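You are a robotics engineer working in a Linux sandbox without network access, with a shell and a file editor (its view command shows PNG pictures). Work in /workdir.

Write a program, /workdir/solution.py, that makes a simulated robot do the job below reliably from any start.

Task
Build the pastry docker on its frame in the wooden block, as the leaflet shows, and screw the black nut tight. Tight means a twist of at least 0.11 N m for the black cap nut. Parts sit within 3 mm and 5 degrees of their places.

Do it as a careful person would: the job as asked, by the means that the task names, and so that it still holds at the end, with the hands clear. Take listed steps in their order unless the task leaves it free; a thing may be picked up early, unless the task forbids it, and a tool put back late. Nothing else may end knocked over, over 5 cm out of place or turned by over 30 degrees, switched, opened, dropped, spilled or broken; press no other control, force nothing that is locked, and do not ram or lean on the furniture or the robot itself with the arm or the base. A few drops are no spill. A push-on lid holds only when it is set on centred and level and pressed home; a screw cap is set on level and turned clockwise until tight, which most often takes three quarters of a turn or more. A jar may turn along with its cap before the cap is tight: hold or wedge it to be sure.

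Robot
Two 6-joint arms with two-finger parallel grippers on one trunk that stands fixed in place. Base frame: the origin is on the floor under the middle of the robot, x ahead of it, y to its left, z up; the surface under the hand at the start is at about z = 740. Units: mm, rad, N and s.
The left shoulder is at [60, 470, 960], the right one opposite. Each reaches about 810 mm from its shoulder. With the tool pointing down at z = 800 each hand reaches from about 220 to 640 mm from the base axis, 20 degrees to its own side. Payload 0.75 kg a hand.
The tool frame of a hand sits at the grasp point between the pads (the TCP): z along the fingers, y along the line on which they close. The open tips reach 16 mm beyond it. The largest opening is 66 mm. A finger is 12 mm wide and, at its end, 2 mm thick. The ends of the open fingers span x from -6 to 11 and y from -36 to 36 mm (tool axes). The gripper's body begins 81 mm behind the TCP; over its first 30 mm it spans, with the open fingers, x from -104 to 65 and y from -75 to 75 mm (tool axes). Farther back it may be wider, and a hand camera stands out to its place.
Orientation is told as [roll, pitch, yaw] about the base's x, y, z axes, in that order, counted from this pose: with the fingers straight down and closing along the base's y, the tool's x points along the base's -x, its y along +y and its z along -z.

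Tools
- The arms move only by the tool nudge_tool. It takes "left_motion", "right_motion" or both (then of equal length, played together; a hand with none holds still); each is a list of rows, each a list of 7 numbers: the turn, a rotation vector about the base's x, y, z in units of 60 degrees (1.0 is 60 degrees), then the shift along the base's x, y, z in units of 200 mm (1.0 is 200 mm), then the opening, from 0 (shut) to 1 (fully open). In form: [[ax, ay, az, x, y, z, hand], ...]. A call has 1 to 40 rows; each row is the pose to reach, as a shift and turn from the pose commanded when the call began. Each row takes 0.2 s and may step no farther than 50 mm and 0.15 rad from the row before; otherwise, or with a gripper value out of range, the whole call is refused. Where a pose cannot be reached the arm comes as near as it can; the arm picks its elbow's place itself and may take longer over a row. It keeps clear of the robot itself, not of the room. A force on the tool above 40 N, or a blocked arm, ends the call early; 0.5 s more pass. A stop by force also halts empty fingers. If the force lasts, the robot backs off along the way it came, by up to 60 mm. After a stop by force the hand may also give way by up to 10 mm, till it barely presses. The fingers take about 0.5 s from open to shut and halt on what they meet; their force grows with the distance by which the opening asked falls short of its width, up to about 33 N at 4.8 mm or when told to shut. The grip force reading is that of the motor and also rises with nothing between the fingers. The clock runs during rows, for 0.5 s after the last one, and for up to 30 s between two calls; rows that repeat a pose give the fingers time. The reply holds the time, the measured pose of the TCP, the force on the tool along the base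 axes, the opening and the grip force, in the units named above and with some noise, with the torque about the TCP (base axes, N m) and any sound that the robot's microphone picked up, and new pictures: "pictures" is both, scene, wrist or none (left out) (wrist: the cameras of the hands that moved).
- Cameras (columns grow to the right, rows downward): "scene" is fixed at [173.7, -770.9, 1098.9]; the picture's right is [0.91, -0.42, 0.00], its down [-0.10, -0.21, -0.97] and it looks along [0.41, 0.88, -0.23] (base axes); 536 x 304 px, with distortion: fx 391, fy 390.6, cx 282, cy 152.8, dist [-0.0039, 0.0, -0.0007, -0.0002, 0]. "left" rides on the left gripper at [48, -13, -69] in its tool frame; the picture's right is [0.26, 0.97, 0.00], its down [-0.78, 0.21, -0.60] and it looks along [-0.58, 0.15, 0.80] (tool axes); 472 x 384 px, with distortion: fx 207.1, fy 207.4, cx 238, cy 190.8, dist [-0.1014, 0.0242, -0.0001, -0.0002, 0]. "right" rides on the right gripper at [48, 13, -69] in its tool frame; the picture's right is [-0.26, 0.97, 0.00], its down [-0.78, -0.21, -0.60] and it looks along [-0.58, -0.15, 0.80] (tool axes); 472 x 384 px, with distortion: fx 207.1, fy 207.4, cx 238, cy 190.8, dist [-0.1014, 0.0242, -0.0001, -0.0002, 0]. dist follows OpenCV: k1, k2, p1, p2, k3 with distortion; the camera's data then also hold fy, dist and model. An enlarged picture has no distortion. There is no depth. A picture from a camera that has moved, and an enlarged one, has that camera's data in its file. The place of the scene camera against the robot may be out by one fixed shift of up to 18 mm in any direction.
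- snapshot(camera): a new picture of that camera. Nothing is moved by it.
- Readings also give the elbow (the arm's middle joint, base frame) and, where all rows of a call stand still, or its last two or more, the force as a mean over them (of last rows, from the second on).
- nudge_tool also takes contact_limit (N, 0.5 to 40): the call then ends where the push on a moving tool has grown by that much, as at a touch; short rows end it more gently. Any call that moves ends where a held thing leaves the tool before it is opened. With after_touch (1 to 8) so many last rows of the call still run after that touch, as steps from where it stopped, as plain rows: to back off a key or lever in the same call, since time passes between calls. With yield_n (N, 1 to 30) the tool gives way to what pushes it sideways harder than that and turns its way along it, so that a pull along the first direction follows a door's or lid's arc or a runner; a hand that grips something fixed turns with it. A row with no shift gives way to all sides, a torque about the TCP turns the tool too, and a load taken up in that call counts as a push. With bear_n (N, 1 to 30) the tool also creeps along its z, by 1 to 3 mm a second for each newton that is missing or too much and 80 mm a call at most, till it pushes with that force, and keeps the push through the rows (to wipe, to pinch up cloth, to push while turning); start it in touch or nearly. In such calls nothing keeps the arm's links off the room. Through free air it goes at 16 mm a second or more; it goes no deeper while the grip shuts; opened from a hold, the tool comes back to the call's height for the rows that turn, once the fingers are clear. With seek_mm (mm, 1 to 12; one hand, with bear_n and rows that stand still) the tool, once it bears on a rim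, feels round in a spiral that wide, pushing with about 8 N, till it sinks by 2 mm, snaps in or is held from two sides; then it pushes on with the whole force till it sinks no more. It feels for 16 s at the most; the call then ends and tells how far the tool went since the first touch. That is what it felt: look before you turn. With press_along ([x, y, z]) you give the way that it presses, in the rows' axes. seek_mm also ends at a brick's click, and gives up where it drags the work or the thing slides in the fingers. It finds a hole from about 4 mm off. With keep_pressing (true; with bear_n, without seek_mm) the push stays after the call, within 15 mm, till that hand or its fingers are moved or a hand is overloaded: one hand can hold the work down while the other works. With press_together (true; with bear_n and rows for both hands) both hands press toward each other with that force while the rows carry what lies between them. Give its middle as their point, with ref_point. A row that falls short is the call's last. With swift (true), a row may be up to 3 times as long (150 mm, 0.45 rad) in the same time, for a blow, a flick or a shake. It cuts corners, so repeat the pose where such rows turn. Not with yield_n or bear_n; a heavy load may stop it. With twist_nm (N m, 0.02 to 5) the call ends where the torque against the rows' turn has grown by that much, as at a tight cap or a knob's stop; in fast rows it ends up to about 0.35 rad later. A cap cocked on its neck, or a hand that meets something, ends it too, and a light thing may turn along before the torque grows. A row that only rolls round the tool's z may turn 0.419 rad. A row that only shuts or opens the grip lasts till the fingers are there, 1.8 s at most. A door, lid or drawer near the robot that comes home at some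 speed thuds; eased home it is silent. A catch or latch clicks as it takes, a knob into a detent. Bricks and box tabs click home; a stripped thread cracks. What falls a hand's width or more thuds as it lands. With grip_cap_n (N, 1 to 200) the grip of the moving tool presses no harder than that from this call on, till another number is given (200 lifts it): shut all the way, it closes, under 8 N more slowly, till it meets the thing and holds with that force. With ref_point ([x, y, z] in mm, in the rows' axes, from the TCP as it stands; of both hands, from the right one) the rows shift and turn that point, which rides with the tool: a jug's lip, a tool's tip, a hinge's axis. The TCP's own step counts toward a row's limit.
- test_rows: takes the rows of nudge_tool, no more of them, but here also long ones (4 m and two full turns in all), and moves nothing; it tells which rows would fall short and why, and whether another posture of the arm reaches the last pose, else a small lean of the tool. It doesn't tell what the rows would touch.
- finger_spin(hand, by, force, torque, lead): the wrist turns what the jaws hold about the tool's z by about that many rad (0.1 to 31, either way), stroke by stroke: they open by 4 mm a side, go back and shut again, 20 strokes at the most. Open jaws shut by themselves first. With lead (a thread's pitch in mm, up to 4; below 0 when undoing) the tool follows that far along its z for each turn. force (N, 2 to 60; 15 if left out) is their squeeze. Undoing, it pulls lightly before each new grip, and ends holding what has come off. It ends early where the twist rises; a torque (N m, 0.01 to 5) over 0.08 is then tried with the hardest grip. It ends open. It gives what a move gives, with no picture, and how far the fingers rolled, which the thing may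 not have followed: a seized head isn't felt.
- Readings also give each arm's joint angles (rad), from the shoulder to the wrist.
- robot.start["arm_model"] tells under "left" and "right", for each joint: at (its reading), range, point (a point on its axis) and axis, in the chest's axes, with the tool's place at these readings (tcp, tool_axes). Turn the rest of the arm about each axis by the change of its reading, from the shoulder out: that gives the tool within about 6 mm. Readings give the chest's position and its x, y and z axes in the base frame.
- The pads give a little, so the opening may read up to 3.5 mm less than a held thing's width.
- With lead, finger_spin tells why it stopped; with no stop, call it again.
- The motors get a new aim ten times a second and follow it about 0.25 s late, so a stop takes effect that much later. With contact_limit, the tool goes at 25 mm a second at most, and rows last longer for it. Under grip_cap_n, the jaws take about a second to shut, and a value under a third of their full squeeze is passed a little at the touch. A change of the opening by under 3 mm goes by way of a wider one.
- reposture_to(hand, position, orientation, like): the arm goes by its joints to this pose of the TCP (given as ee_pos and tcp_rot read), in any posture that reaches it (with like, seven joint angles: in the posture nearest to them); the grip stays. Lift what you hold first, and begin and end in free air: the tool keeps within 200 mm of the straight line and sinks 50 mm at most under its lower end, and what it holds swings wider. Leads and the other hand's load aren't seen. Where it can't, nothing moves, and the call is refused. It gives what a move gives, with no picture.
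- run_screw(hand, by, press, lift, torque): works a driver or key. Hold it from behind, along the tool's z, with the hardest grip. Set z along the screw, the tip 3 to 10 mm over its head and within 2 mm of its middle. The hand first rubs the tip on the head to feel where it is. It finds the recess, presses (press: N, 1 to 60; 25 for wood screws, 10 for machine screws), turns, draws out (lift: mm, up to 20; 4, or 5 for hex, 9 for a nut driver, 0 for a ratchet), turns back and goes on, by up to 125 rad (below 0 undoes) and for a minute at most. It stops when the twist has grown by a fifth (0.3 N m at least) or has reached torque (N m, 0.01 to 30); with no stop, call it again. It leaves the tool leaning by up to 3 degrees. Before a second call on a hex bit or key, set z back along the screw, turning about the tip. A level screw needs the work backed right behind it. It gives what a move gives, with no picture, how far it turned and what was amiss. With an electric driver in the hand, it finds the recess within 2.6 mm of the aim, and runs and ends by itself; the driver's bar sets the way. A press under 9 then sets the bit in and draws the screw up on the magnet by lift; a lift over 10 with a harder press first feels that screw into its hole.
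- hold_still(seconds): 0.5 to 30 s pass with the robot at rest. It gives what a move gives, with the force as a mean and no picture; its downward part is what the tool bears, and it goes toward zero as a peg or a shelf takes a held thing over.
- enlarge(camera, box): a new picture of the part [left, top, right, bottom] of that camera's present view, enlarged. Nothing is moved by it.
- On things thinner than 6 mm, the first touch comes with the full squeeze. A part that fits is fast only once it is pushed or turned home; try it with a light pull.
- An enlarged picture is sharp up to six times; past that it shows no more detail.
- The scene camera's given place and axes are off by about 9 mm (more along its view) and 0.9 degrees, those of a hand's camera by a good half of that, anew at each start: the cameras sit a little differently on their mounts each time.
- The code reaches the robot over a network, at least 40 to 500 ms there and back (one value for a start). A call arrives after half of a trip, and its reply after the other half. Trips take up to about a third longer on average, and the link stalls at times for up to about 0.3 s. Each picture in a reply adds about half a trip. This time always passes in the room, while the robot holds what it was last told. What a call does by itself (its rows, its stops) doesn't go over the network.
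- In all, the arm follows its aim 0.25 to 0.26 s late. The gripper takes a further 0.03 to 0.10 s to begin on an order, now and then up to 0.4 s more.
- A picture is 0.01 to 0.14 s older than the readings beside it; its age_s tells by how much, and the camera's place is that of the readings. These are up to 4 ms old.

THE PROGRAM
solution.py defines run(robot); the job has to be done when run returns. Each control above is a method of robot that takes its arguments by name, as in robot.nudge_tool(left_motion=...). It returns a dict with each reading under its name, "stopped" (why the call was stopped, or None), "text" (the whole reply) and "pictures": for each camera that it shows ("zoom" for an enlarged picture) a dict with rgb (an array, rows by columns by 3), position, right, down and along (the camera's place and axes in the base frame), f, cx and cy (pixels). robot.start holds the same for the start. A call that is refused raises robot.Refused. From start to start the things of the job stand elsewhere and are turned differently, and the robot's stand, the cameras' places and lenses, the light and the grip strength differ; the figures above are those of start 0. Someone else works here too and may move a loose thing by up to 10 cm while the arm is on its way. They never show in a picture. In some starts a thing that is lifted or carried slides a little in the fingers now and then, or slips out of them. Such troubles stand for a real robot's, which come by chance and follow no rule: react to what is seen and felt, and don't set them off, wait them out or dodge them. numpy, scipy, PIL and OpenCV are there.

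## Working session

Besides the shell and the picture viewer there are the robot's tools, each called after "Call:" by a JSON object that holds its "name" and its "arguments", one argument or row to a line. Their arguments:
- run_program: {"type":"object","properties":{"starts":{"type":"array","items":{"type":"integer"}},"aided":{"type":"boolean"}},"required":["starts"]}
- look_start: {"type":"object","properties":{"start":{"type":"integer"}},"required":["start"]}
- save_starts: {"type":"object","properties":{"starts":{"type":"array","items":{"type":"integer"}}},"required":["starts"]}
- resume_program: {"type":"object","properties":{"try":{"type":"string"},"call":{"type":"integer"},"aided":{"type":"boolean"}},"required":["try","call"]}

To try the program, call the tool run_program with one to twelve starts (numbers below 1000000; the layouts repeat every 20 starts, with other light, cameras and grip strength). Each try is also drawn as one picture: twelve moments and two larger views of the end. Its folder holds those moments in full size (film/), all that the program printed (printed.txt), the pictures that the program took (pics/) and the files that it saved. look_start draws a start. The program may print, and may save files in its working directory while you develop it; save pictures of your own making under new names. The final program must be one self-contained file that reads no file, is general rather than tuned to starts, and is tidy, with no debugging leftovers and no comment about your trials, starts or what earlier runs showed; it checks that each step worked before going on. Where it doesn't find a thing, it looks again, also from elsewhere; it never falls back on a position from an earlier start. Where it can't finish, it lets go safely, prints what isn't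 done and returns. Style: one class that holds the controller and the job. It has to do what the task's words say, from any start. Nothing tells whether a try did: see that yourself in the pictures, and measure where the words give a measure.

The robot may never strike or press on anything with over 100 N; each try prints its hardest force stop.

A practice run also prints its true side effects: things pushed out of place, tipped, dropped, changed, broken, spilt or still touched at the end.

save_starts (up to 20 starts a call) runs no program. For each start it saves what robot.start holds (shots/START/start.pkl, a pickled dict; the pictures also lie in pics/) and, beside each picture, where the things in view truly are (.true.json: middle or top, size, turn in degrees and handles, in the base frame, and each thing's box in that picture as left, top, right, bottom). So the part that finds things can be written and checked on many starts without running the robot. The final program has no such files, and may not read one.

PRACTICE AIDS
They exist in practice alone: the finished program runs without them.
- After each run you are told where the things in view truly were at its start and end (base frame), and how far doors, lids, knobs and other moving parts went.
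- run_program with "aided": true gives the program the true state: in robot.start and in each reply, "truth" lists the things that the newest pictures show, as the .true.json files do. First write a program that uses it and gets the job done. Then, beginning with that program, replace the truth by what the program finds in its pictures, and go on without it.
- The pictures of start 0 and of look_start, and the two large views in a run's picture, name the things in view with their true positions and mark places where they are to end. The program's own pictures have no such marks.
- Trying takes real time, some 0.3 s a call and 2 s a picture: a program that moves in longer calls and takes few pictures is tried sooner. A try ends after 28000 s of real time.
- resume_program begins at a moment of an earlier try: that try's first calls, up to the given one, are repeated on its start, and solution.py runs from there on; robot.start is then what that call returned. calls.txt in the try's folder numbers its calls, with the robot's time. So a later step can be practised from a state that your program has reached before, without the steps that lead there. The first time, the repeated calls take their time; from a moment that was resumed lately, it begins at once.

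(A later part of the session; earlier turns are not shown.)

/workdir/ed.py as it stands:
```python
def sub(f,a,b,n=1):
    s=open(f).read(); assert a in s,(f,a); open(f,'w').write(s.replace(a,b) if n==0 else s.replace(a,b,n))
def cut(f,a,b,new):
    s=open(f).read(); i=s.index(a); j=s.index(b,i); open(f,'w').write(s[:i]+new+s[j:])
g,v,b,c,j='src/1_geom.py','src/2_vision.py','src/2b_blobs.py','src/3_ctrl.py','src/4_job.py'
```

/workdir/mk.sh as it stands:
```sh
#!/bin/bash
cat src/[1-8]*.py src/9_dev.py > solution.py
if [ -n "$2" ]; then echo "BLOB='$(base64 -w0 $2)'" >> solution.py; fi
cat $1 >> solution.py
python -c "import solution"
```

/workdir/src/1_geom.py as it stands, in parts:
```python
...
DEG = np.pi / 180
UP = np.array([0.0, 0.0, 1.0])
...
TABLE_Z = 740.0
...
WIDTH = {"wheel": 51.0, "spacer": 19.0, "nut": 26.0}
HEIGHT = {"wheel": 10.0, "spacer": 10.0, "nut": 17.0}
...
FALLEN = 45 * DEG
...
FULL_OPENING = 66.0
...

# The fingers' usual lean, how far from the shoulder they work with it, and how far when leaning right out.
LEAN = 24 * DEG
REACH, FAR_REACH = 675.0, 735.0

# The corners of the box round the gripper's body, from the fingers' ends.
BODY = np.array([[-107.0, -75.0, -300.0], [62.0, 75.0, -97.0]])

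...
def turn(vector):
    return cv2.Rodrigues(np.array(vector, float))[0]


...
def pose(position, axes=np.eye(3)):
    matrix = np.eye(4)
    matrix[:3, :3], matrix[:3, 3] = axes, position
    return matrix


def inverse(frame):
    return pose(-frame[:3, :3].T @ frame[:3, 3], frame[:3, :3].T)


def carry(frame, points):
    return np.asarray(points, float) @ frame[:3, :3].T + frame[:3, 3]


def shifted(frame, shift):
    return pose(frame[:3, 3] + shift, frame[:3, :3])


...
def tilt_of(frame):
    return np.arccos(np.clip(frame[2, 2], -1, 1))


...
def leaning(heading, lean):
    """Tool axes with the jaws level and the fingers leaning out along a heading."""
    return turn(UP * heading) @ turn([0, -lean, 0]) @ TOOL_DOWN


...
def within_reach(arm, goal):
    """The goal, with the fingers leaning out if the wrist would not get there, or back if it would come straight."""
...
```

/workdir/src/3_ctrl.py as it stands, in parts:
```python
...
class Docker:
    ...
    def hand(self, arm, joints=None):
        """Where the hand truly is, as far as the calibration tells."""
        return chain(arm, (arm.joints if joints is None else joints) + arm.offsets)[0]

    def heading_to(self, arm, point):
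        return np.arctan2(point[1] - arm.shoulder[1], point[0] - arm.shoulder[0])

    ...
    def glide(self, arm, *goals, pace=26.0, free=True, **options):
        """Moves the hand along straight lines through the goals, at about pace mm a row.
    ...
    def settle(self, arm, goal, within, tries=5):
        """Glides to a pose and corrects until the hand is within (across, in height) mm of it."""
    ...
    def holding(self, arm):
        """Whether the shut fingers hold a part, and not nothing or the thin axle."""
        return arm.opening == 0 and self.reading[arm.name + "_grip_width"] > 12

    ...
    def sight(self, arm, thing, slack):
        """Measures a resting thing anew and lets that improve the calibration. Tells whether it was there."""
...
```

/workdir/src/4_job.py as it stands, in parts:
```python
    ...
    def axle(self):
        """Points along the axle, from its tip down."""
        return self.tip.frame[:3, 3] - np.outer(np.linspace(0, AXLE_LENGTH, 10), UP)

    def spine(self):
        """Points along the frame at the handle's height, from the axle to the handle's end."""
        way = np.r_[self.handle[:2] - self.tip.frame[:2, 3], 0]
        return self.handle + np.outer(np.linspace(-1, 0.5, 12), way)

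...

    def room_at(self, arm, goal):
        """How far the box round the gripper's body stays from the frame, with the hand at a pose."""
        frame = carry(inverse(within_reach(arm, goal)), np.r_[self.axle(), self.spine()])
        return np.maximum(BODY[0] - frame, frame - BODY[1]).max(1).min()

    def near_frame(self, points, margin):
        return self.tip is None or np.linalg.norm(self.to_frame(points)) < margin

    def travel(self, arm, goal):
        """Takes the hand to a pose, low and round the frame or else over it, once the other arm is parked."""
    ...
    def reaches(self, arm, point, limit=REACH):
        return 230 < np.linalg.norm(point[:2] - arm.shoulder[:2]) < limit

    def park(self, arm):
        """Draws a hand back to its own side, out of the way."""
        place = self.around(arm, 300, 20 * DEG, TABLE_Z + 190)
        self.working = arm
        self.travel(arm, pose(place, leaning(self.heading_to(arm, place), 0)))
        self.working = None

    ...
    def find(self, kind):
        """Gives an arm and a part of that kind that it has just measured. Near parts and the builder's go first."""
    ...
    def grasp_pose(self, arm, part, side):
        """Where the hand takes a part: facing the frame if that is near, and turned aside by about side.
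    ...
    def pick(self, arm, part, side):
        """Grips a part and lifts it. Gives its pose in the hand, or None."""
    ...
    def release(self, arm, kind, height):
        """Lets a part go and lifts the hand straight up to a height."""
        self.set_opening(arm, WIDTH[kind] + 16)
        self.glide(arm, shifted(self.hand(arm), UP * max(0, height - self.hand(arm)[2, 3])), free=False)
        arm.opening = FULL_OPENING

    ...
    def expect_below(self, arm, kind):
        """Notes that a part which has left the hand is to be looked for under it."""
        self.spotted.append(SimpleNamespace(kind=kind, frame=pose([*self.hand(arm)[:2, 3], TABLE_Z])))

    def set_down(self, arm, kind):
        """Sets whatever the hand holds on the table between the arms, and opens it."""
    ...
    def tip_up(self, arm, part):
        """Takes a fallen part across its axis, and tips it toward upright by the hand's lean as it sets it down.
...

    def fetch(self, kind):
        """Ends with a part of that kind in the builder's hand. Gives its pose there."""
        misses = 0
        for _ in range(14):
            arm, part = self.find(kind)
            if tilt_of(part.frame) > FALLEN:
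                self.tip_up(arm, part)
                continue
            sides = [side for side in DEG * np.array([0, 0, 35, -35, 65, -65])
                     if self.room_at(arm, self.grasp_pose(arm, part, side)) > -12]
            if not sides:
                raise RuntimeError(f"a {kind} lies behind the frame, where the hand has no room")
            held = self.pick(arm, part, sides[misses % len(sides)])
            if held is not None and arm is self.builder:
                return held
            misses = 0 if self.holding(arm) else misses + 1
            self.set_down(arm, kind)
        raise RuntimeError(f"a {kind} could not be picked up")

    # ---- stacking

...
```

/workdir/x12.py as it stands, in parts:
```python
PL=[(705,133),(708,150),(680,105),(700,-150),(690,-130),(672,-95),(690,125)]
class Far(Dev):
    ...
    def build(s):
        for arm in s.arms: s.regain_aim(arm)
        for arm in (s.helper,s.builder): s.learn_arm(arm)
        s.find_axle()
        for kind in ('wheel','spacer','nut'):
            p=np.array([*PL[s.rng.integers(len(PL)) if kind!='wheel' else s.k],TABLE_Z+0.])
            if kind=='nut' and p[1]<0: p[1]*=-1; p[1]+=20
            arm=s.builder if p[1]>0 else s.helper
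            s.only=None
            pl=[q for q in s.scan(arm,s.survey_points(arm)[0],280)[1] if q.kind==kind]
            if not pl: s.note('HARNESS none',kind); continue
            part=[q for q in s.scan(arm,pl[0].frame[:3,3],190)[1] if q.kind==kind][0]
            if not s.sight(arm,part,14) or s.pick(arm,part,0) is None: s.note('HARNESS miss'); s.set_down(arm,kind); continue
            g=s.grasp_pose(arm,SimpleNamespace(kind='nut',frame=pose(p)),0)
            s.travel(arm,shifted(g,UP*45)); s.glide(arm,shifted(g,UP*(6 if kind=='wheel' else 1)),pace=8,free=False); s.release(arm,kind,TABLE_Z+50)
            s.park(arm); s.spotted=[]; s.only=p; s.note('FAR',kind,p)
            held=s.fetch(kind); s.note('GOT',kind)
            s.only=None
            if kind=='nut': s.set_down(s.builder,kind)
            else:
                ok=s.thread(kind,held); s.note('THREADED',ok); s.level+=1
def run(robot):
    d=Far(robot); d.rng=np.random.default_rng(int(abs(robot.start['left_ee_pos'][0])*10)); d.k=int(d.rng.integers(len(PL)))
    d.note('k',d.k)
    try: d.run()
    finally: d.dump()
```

View /workdir/v/m.png

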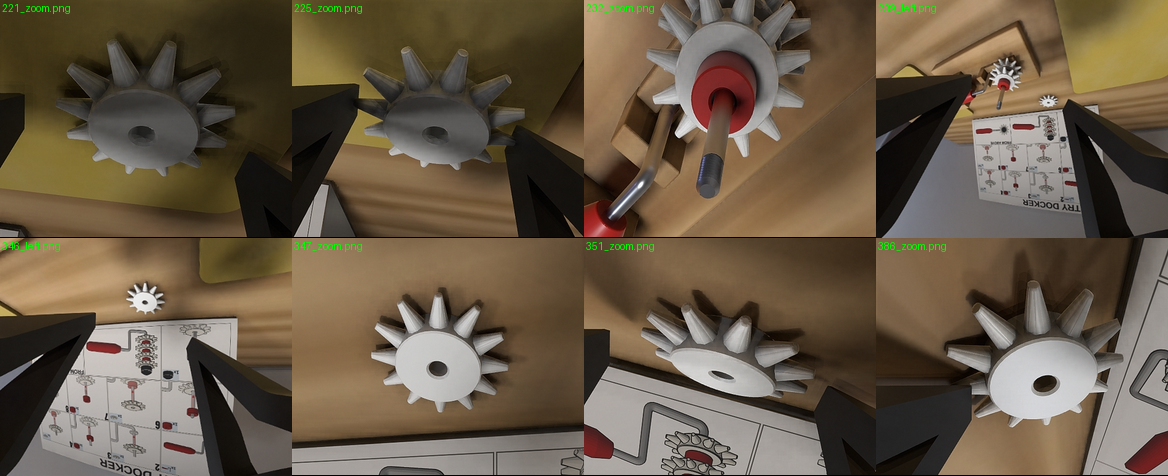

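```bash
cd /workdir && python - <<'E'
from ed import *
sub(g,'''# The fingers' usual lean, how far from the shoulder they work with it, and how far when leaning right out.
LEAN = 24 * DEG
REACH, FAR_REACH = 675.0, 735.0
''','''# The fingers' usual lean and how far from the shoulder they work with it; then, leaning farther out,
# how far they can still grip a part, and how far they can touch it.
LEAN = 24 * DEG
REACH, GRIP_REACH, FAR_REACH = 675.0, 700.0, 765.0
''')
cut(j,'''    def fetch(self, kind):''','''    # ---- stacking''','''    def draw_in(self, arm, part):
        """Slides a part that lies too far out to be gripped toward the arm, with the fingertips on top of it."""
        def touch(height, inward=0.0):
            short = inward + (9.0 if part.kind == "wheel" else -2.0)
            offset = turn(UP * heading) @ [-short, 0, HEIGHT[part.kind] + 4 + height]
            return pose(part.frame[:3, 3] + offset, leaning(heading, LEAN))

        heading = self.heading_to(arm, part.frame[:3, 3])
        self.with_room(arm, [touch(0)], part.kind)
        self.travel(arm, touch(25))
        if self.sight(arm, part, 6):
            arm.opening = 8.0
            self.settle(arm, touch(6), (2.5, 2.5), 3)
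            way = np.linalg.norm(part.frame[:2, 3] - arm.shoulder[:2]) - GRIP_REACH + 18
            self.glide(arm, touch(-7), touch(-7, way), pace=5, free=False)
            self.glide(arm, touch(30, way), free=False)
        arm.opening = FULL_OPENING
        self.expect_below(arm, part.kind)

    def fetch(self, kind):
        """Ends with a part of that kind in the builder's hand. Gives its pose there."""
        misses = draws = 0
        for _ in range(16):
            arm, part = self.find(kind)
            if tilt_of(part.frame) > FALLEN:
                self.tip_up(arm, part)
            elif not self.reaches(arm, part.frame[:3, 3], GRIP_REACH + 8 * draws):
                self.draw_in(arm, part)
                draws += 1
            else:
                sides = DEG * np.array([0, 0, 35, -35, 65, -65] if self.reaches(arm, part.frame[:3, 3]) else [0, 25, -25])
                sides = sides[self.with_room(arm, [self.grasp_pose(arm, part, side) for side in sides], kind)]
                held = self.pick(arm, part, sides[misses % len(sides)])
                if held is not None and arm is self.builder:
                    return held
                misses = 0 if self.holding(arm) else misses + 1
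                self.set_down(arm, kind)
        raise RuntimeError(f"a {kind} could not be picked up")

''')
cut(j,'''    def room_at(self, arm, goal):''','''    def near_frame''','''    def with_room(self, arm, goals, kind):
        """Tells at which of the poses the gripper's body keeps off the frame. There has to be one."""
        frame = np.array([carry(inverse(within_reach(arm, goal)), np.r_[self.axle(), self.spine()]) for goal in goals])
        free = ~((BODY[0] < frame) & (frame < BODY[1])).all(2).any(1)
        if not free.any():
            raise RuntimeError(f"a {kind} lies behind the frame, where the hand has no room")
        return free

''')
sub(g,'''# The corners of the box round the gripper's body, from the fingers' ends.
BODY = np.array([[-107.0, -75.0, -300.0], [62.0, 75.0, -97.0]])''','''# The corners of the box that the bulk of the gripper's body fills, from the fingers' ends.
BODY = np.array([[-95.0, -63.0, -300.0], [50.0, 63.0, -109.0]])''')
sub('x12.py',"PL=[(705,133),(708,150),(680,105),(700,-150),(690,-130),(672,-95),(690,125)]","PL=[(705,133),(693,94),(702,85),(700,-110),(690,-80),(672,-95),(685,70)]")
# the harness pushes the part out to its place instead of carrying it there
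cut('x12.py',"            g=s.grasp_pose(arm,SimpleNamespace","            s.park(arm)","""            h=s.heading_to(arm,p); out=turn(UP*h)[:,0]; r=np.linalg.norm((p-arm.shoulder)[:2]); q=p-out*max(0,r-700)
            g=s.grasp_pose(arm,SimpleNamespace(kind='nut',frame=pose(q)),0)
            s.travel(arm,shifted(g,UP*45)); s.glide(arm,shifted(g,UP*(3 if kind=='wheel' else 0)),pace=8,free=False); s.release(arm,kind,TABLE_Z+50)
            arm.opening=4.; e=WIDTH[kind]/2-1
            s.glide(arm,shifted(g,UP*35-out*(e+14))); s.glide(arm,shifted(g,-out*(e+14))); s.glide(arm,shifted(g,out*(max(0,r-700)-e)),pace=5,free=False); s.glide(arm,shifted(g,UP*45-out*40),free=False); arm.opening=66.
""")
sub('x12.py',"d.k=int(d.rng.integers(len(PL)))","d.k=int(d.rng.integers(1000))%len(PL)")
E
./mk.sh x12.py
```

```text
(no output)
```

Call:
{"name": "run_program", "arguments": {
  "starts": [0,3,4,8,10,14],
  "aided": true
}}

```text
start 0: the program ran to its end; ended at 653 s after 291 calls; force stops 0; side effects: none; picture: runs/028_start0/film.png
truly, at the start (base frame, mm): spiked wheel middle [507.0, 216.0, 754.0], turned -91.0 degrees; red spacer middle [632.0, -216.0, 754.0], turned -93.0 degrees; spiked wheel middle [517.0, -220.0, 754.0], turned -81.0 degrees; red spacer middle [620.0, 209.0, 754.0], turned -91.0 degrees; spiked wheel middle [617.0, 296.0, 754.0], turned -71.0 degrees; red spacer middle [507.0, -308.0, 754.0], turned -93.0 degrees; spiked wheel middle [618.0, -305.0, 754.0], turned -86.0 degrees; black cap nut middle [512.0, 304.0, 757.0], turned -91.0 degrees; docker frame middle [536.0, -13.0, 817.0], turned -90.0 degrees; wooden assembly block middle [536.0, 0.0, 783.0], turned -90.0 degrees; yellow cutting board middle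 [566.0, 255.0, 744.0], turned -91.0 degrees; yellow cutting board middle [570.0, -263.0, 744.0], turned -93.0 degrees
truly, at the end (base frame, mm): spiked wheel middle [535.0, 66.0, 789.0], turned -150.0 degrees; red spacer middle [632.0, -216.0, 754.0], turned -93.0 degrees; spiked wheel middle [559.0, -251.0, 754.0], turned -83.0 degrees; red spacer middle [535.0, 66.0, 799.0], turned -135.0 degrees; spiked wheel middle [616.0, 295.0, 754.0], turned -70.0 degrees; red spacer middle [507.0, -308.0, 754.0], turned -93.0 degrees; spiked wheel middle [618.0, -305.0, 754.0], turned -86.0 degrees; black cap nut middle [372.0, 1.0, 748.0], turned -127.0 degrees; yellow cutting board middle [565.0, 252.0, 744.0], turned -90.0 degrees; yellow cutting board middle [570.0, -263.0, 744.0], turned -93.0 degrees; docker frame middle [536.0, -13.0, 817.0], turned -90.0 degrees
The docker is built and its nut is tight.

start 3: the program ran to its end; ended at 303 s after 145 calls; force stops 0; side effects: none; picture: runs/028_start3/film.png
truly, at the start (base frame, mm): spiked wheel middle [508.0, 210.0, 754.0], turned -90.0 degrees; red spacer middle [648.0, -198.0, 754.0], turned -99.0 degrees; spiked wheel middle [533.0, -190.0, 754.0], turned -87.0 degrees; red spacer middle [621.0, 205.0, 754.0], turned -90.0 degrees; spiked wheel middle [616.0, 292.0, 754.0], turned -70.0 degrees; red spacer middle [515.0, -277.0, 754.0], turned -99.0 degrees; spiked wheel middle [625.0, -286.0, 754.0], turned -92.0 degrees; black cap nut middle [511.0, 298.0, 757.0], turned -90.0 degrees; docker frame middle [536.0, -13.0, 817.0], turned -90.0 degrees; wooden assembly block middle [536.0, 0.0, 783.0], turned -90.0 degrees; yellow cutting board middle [581.0, -238.0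, 744.0], turned -99.0 degrees; yellow cutting board middle [566.0, 250.0, 744.0], turned -90.0 degrees
truly, at the end (base frame, mm): spiked wheel middle [703.0, 135.0, 745.0], turned -95.0 degrees; red spacer middle [648.0, -198.0, 754.0], turned -99.0 degrees; spiked wheel middle [601.0, -228.0, 754.0], turned -81.0 degrees; red spacer middle [632.0, 198.0, 754.0], turned -89.0 degrees; spiked wheel middle [625.0, 285.0, 754.0], turned -69.0 degrees; red spacer middle [515.0, -277.0, 754.0], turned -99.0 degrees; spiked wheel middle [625.0, -286.0, 754.0], turned -92.0 degrees; black cap nut middle [520.0, 288.0, 757.0], turned -88.0 degrees; yellow cutting board middle [576.0, 242.0, 744.0], turned -89.0 degrees; yellow cutting board middle [581.0, -238.0, 744.0], turned -99.0 degrees; docker frame middle [536.0, -13.0, 817.0], turned -90.0 degrees; wooden assembly block middle [536.0, 0.0, 783.0], turned -90.0 degrees
Not done: no wheel was found within reach. Still to fit: wheel, spacer, wheel, spacer, wheel, spacer, wheel, nut.

start 4: the program ran to its end; ended at 308 s after 146 calls; force stops 0; side effects: none; picture: runs/028_start4/film.png
truly, at the start (base frame, mm): spiked wheel middle [507.0, 217.0, 754.0], turned -94.0 degrees; red spacer middle [627.0, -182.0, 754.0], turned -90.0 degrees; spiked wheel middle [512.0, -193.0, 754.0], turned -78.0 degrees; red spacer middle [619.0, 205.0, 754.0], turned -94.0 degrees; spiked wheel middle [620.0, 292.0, 754.0], turned -74.0 degrees; red spacer middle [507.0, -281.0, 754.0], turned -90.0 degrees; spiked wheel middle [617.0, -272.0, 754.0], turned -83.0 degrees; black cap nut middle [515.0, 305.0, 757.0], turned -94.0 degrees; docker frame middle [536.0, -13.0, 817.0], turned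 -90.0 degrees; wooden assembly block middle [536.0, 0.0, 783.0], turned -90.0 degrees; yellow cutting board middle [567.0, 253.0, 744.0], turned -94.0 degrees
truly, at the end (base frame, mm): spiked wheel middle [637.0, 107.0, 745.0], turned -101.0 degrees; red spacer middle [627.0, -182.0, 754.0], turned -90.0 degrees; spiked wheel middle [512.0, -193.0, 754.0], turned -78.0 degrees; red spacer middle [619.0, 205.0, 754.0], turned -94.0 degrees; spiked wheel middle [620.0, 292.0, 754.0], turned -74.0 degrees; red spacer middle [507.0, -281.0, 754.0], turned -90.0 degrees; spiked wheel middle [617.0, -272.0, 754.0], turned -83.0 degrees; black cap nut middle [515.0, 305.0, 757.0], turned -94.0 degrees; yellow cutting board middle [567.0, 253.0, 744.0], turned -94.0 degrees; yellow cutting board middle [567.0, -232.0, 744.0], turned -90.0 degrees; docker frame middle [536.0, -13.0, 817.0], turned -90.0 degrees; wooden assembly block middle [536.0, 0.0, 783.0], turned -90.0 degrees
Not done: no wheel was found within reach. Still to fit: wheel, spacer, wheel, spacer, wheel, spacer, wheel, nut.

start 8: the program ran to its end; ended at 699 s after 334 calls; force stops 0; side effects: none; picture: runs/028_start8/film.png
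truly, at the start (base frame, mm): spiked wheel middle [508.0, 210.0, 754.0], turned -90.0 degrees; red spacer middle [653.0, -212.0, 754.0], turned -104.0 degrees; spiked wheel middle [539.0, -194.0, 754.0], turned -92.0 degrees; red spacer middle [621.0, 205.0, 754.0], turned -90.0 degrees; spiked wheel middle [616.0, 292.0, 754.0], turned -70.0 degrees; red spacer middle [513.0, -279.0, 754.0], turned -104.0 degrees; spiked wheel middle [622.0, -297.0, 754.0], turned -97.0 degrees; black cap nut middle [511.0, 298.0, 757.0], turned -90.0 degrees; docker frame middle [536.0, -13.0, 817.0], turned -90.0 degrees; yellow cutting board middle [583.0, -246.0, 744.0], turned -104.0 degrees; wooden assembly block middle [536.0, 0.0, 783.0], turned -90.0 degrees
truly, at the end (base frame, mm): spiked wheel middle [506.0, 208.0, 754.0], turned -90.0 degrees; red spacer middle [653.0, -212.0, 754.0], turned -104.0 degrees; spiked wheel middle [538.0, 65.0, 789.0], turned -30.0 degrees; red spacer middle [538.0, 64.0, 799.0], turned -166.0 degrees; red spacer middle [513.0, -278.0, 754.0], turned -104.0 degrees; spiked wheel middle [622.0, -297.0, 754.0], turned -97.0 degrees; black cap nut middle [365.0, 6.0, 748.0], turned -130.0 degrees; yellow cutting board middle [563.0, 248.0, 744.0], turned -90.0 degrees; yellow cutting board middle [583.0, -246.0, 744.0], turned -104.0 degrees; docker frame middle [537.0, -14.0, 817.0], turned -91.0 degrees; wooden assembly block middle [536.0, 0.0, 783.0], turned -90.0 degrees
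The docker is built and its nut is tight.

start 10: the program ran to its end; ended at 667 s after 312 calls; force stops 0; side effects: none; picture: runs/028_start10/film.png
truly, at the start (base frame, mm): spiked wheel middle [507.0, 209.0, 754.0], turned -97.0 degrees; red spacer middle [632.0, -197.0, 754.0], turned -92.0 degrees; spiked wheel middle [517.0, -202.0, 754.0], turned -80.0 degrees; red spacer middle [618.0, 191.0, 754.0], turned -97.0 degrees; spiked wheel middle [623.0, 278.0, 754.0], turned -77.0 degrees; red spacer middle [508.0, -290.0, 754.0], turned -92.0 degrees; spiked wheel middle [618.0, -286.0, 754.0], turned -85.0 degrees; black cap nut middle [520.0, 296.0, 757.0], turned -97.0 degrees; docker frame middle [536.0, -13.0, 817.0], turned -90.0 degrees; wooden assembly block middle [536.0, 0.0, 783.0], turned -90.0 degrees; yellow cutting board middle [570.0, -244.0, 744.0], turned -92.0 degrees
truly, at the end (base frame, mm): spiked wheel middle [536.0, 64.0, 789.0], turned -154.0 degrees; red spacer middle [632.0, -197.0, 754.0], turned -92.0 degrees; spiked wheel middle [517.0, -202.0, 754.0], turned -80.0 degrees; red spacer middle [618.0, 191.0, 754.0], turned -97.0 degrees; spiked wheel middle [623.0, 278.0, 754.0], turned -77.0 degrees; red spacer middle [536.0, 64.0, 799.0], turned -91.0 degrees; spiked wheel middle [618.0, -286.0, 754.0], turned -85.0 degrees; black cap nut middle [501.0, 212.0, 757.0], turned -96.0 degrees; yellow cutting board middle [569.0, 242.0, 744.0], turned -97.0 degrees; yellow cutting board middle [570.0, -244.0, 744.0], turned -92.0 degrees; docker frame middle [532.0, -15.0, 817.0], turned -93.0 degrees; wooden assembly block middle [532.0, -2.0, 783.0], turned -93.0 degrees
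The docker is built and its nut is tight.

start 14: the program ran to its end; ended at 763 s after 351 calls; force stops 0; side effects: none; picture: runs/028_start14/film.png
truly, at the start (base frame, mm): spiked wheel middle [508.0, 210.0, 754.0], turned -90.0 degrees; red spacer middle [626.0, -200.0, 754.0], turned -90.0 degrees; spiked wheel middle [511.0, -210.0, 754.0], turned -78.0 degrees; red spacer middle [621.0, 205.0, 754.0], turned -90.0 degrees; spiked wheel middle [616.0, 292.0, 754.0], turned -70.0 degrees; red spacer middle [506.0, -298.0, 754.0], turned -90.0 degrees; spiked wheel middle [616.0, -290.0, 754.0], turned -83.0 degrees; black cap nut middle [511.0, 298.0, 757.0], turned -90.0 degrees; docker frame middle [536.0, -13.0, 817.0], turned -90.0 degrees; yellow cutting board middle [566.0, 250.0, 744.0], turned -90.0 degrees; yellow cutting board middle [566.0, -250.0, 744.0], turned -90.0 degrees; wooden assembly block middle [536.0, 0.0, 783.0], turned -90.0 degrees
truly, at the end (base frame, mm): spiked wheel middle [535.0, 65.0, 789.0], turned -150.0 degrees; red spacer middle [626.0, -200.0, 754.0], turned -90.0 degrees; spiked wheel middle [557.0, -270.0, 754.0], turned -82.0 degrees; red spacer middle [402.0, 2.0, 745.0], turned -133.0 degrees; red spacer middle [506.0, -298.0, 754.0], turned -90.0 degrees; spiked wheel middle [616.0, -290.0, 754.0], turned -83.0 degrees; black cap nut middle [356.0, 68.0, 748.0], turned -124.0 degrees; yellow cutting board middle [566.0, -250.0, 744.0], turned -90.0 degrees; yellow cutting board middle [566.0, 250.0, 744.0], turned -90.0 degrees; docker frame middle [535.0, -14.0, 817.0], turned -90.0 degrees; wooden assembly block middle [536.0, 0.0, 783.0], turned -90.0 degrees
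The docker is built and its nut is tight.
```

```bash
cd /workdir; for n in 0 3 4 8 10 14; do echo "== $n"; grep 'FAR\|GOT\|HARNESS\|THREADED' runs/028_start$n/log.txt | cut -c1-200 | head -20; done; cat x12.py
```

```text
== 0
[68 145s] FAR wheel [685.  70. 740.]
[114 250s] GOT wheel
[125 273s] THREADED True
[146 318s] FAR spacer [693.  94. 740.]
[230 518s] GOT spacer
[241 539s] THREADED True
[263 585s] FAR nut [705. 133. 740.]
[286 635s] GOT nut
== 3
[75 141s] FAR wheel [705. 133. 740.]
== 4
[66 125s] FAR wheel [702.  85. 740.]
== 8
[75 153s] FAR wheel [ 700. -110.  740.]
[132 279s] GOT wheel
[144 302s] THREADED True
[165 343s] FAR spacer [705. 133. 740.]
[206 418s] GOT spacer
[218 438s] THREADED True
[239 480s] FAR nut [693.  94. 740.]
[329 686s] GOT nut
== 10
[64 138s] FAR wheel [702.  85. 740.]
[186 399s] GOT wheel
[209 440s] THREADED True
[231 492s] FAR spacer [672. -95. 740.]
[289 622s] GOT spacer
[301 644s] THREADED True
[309 660s] HARNESS miss
== 14
[70 142s] FAR wheel [693.  94. 740.]
[116 244s] GOT wheel
[128 267s] THREADED True
[152 318s] FAR spacer [702.  85. 740.]
[273 588s] GOT spacer
[275 593s] THREADED False
[300 643s] FAR nut [700. 130. 740.]
[346 747s] GOT nut
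PL=[(705,133),(693,94),(702,85),(700,-110),(690,-80),(672,-95),(685,70)]
class Far(Dev):
    only=None
    def scan(s,arm,point,distance):
        v,f=super().scan(arm,point,distance)
        if s.only is not None:
            ok=lambda p: np.linalg.norm(p.frame[:2,3]-s.only[:2])<55 or p.frame[0,3]<480
            s.spotted=[p for p in s.spotted if ok(p)]; f=[p for p in f if ok(p)]
        return v,f
    def build(s):
        for arm in s.arms: s.regain_aim(arm)
        for arm in (s.helper,s.builder): s.learn_arm(arm)
        s.find_axle()
        for kind in ('wheel','spacer','nut'):
            p=np.array([*PL[s.rng.integers(len(PL)) if kind!='wheel' else s.k],TABLE_Z+0.])
            if kind=='nut' and p[1]<0: p[1]*=-1; p[1]+=20
            arm=s.builder if p[1]>0 else s.helper
            s.only=None
            pl=[q for q in s.scan(arm,s.survey_points(arm)[0],280)[1] if q.kind==kind]
            if not pl: s.note('HARNESS none',kind); continue
            part=[q for q in s.scan(arm,pl[0].frame[:3,3],190)[1] if q.kind==kind][0]
            if not s.sight(arm,part,14) or s.pick(arm,part,0) is None: s.note('HARNESS miss'); s.set_down(arm,kind); continue
            h=s.heading_to(arm,p); out=turn(UP*h)[:,0]; r=np.linalg.norm((p-arm.shoulder)[:2]); q=p-out*max(0,r-700)
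            g=s.grasp_pose(arm,SimpleNamespace(kind='nut',frame=pose(q)),0)
            s.travel(arm,shifted(g,UP*45)); s.glide(arm,shifted(g,UP*(3 if kind=='wheel' else 0)),pace=8,free=False); s.release(arm,kind,TABLE_Z+50)
            arm.opening=4.; e=WIDTH[kind]/2-1
            s.glide(arm,shifted(g,UP*35-out*(e+14))); s.glide(arm,shifted(g,-out*(e+14))); s.glide(arm,shifted(g,out*(max(0,r-700)-e)),pace=5,free=False); s.glide(arm,shifted(g,UP*45-out*40),free=False); arm.opening=66.
            s.park(arm); s.spotted=[]; s.only=p; s.note('FAR',kind,p)
            held=s.fetch(kind); s.note('GOT',kind)
            s.only=None
            if kind=='nut': s.set_down(s.builder,kind)
            else:
                ok=s.thread(kind,held); s.note('THREADED',ok); s.level+=1
def run(robot):
    d=Far(robot); d.rng=np.random.default_rng(int(abs(robot.start['left_ee_pos'][0])*10)); d.k=int(d.rng.integers(1000))%len(PL)
    d.note('k',d.k)
    try: d.run()
    finally: d.dump()
```

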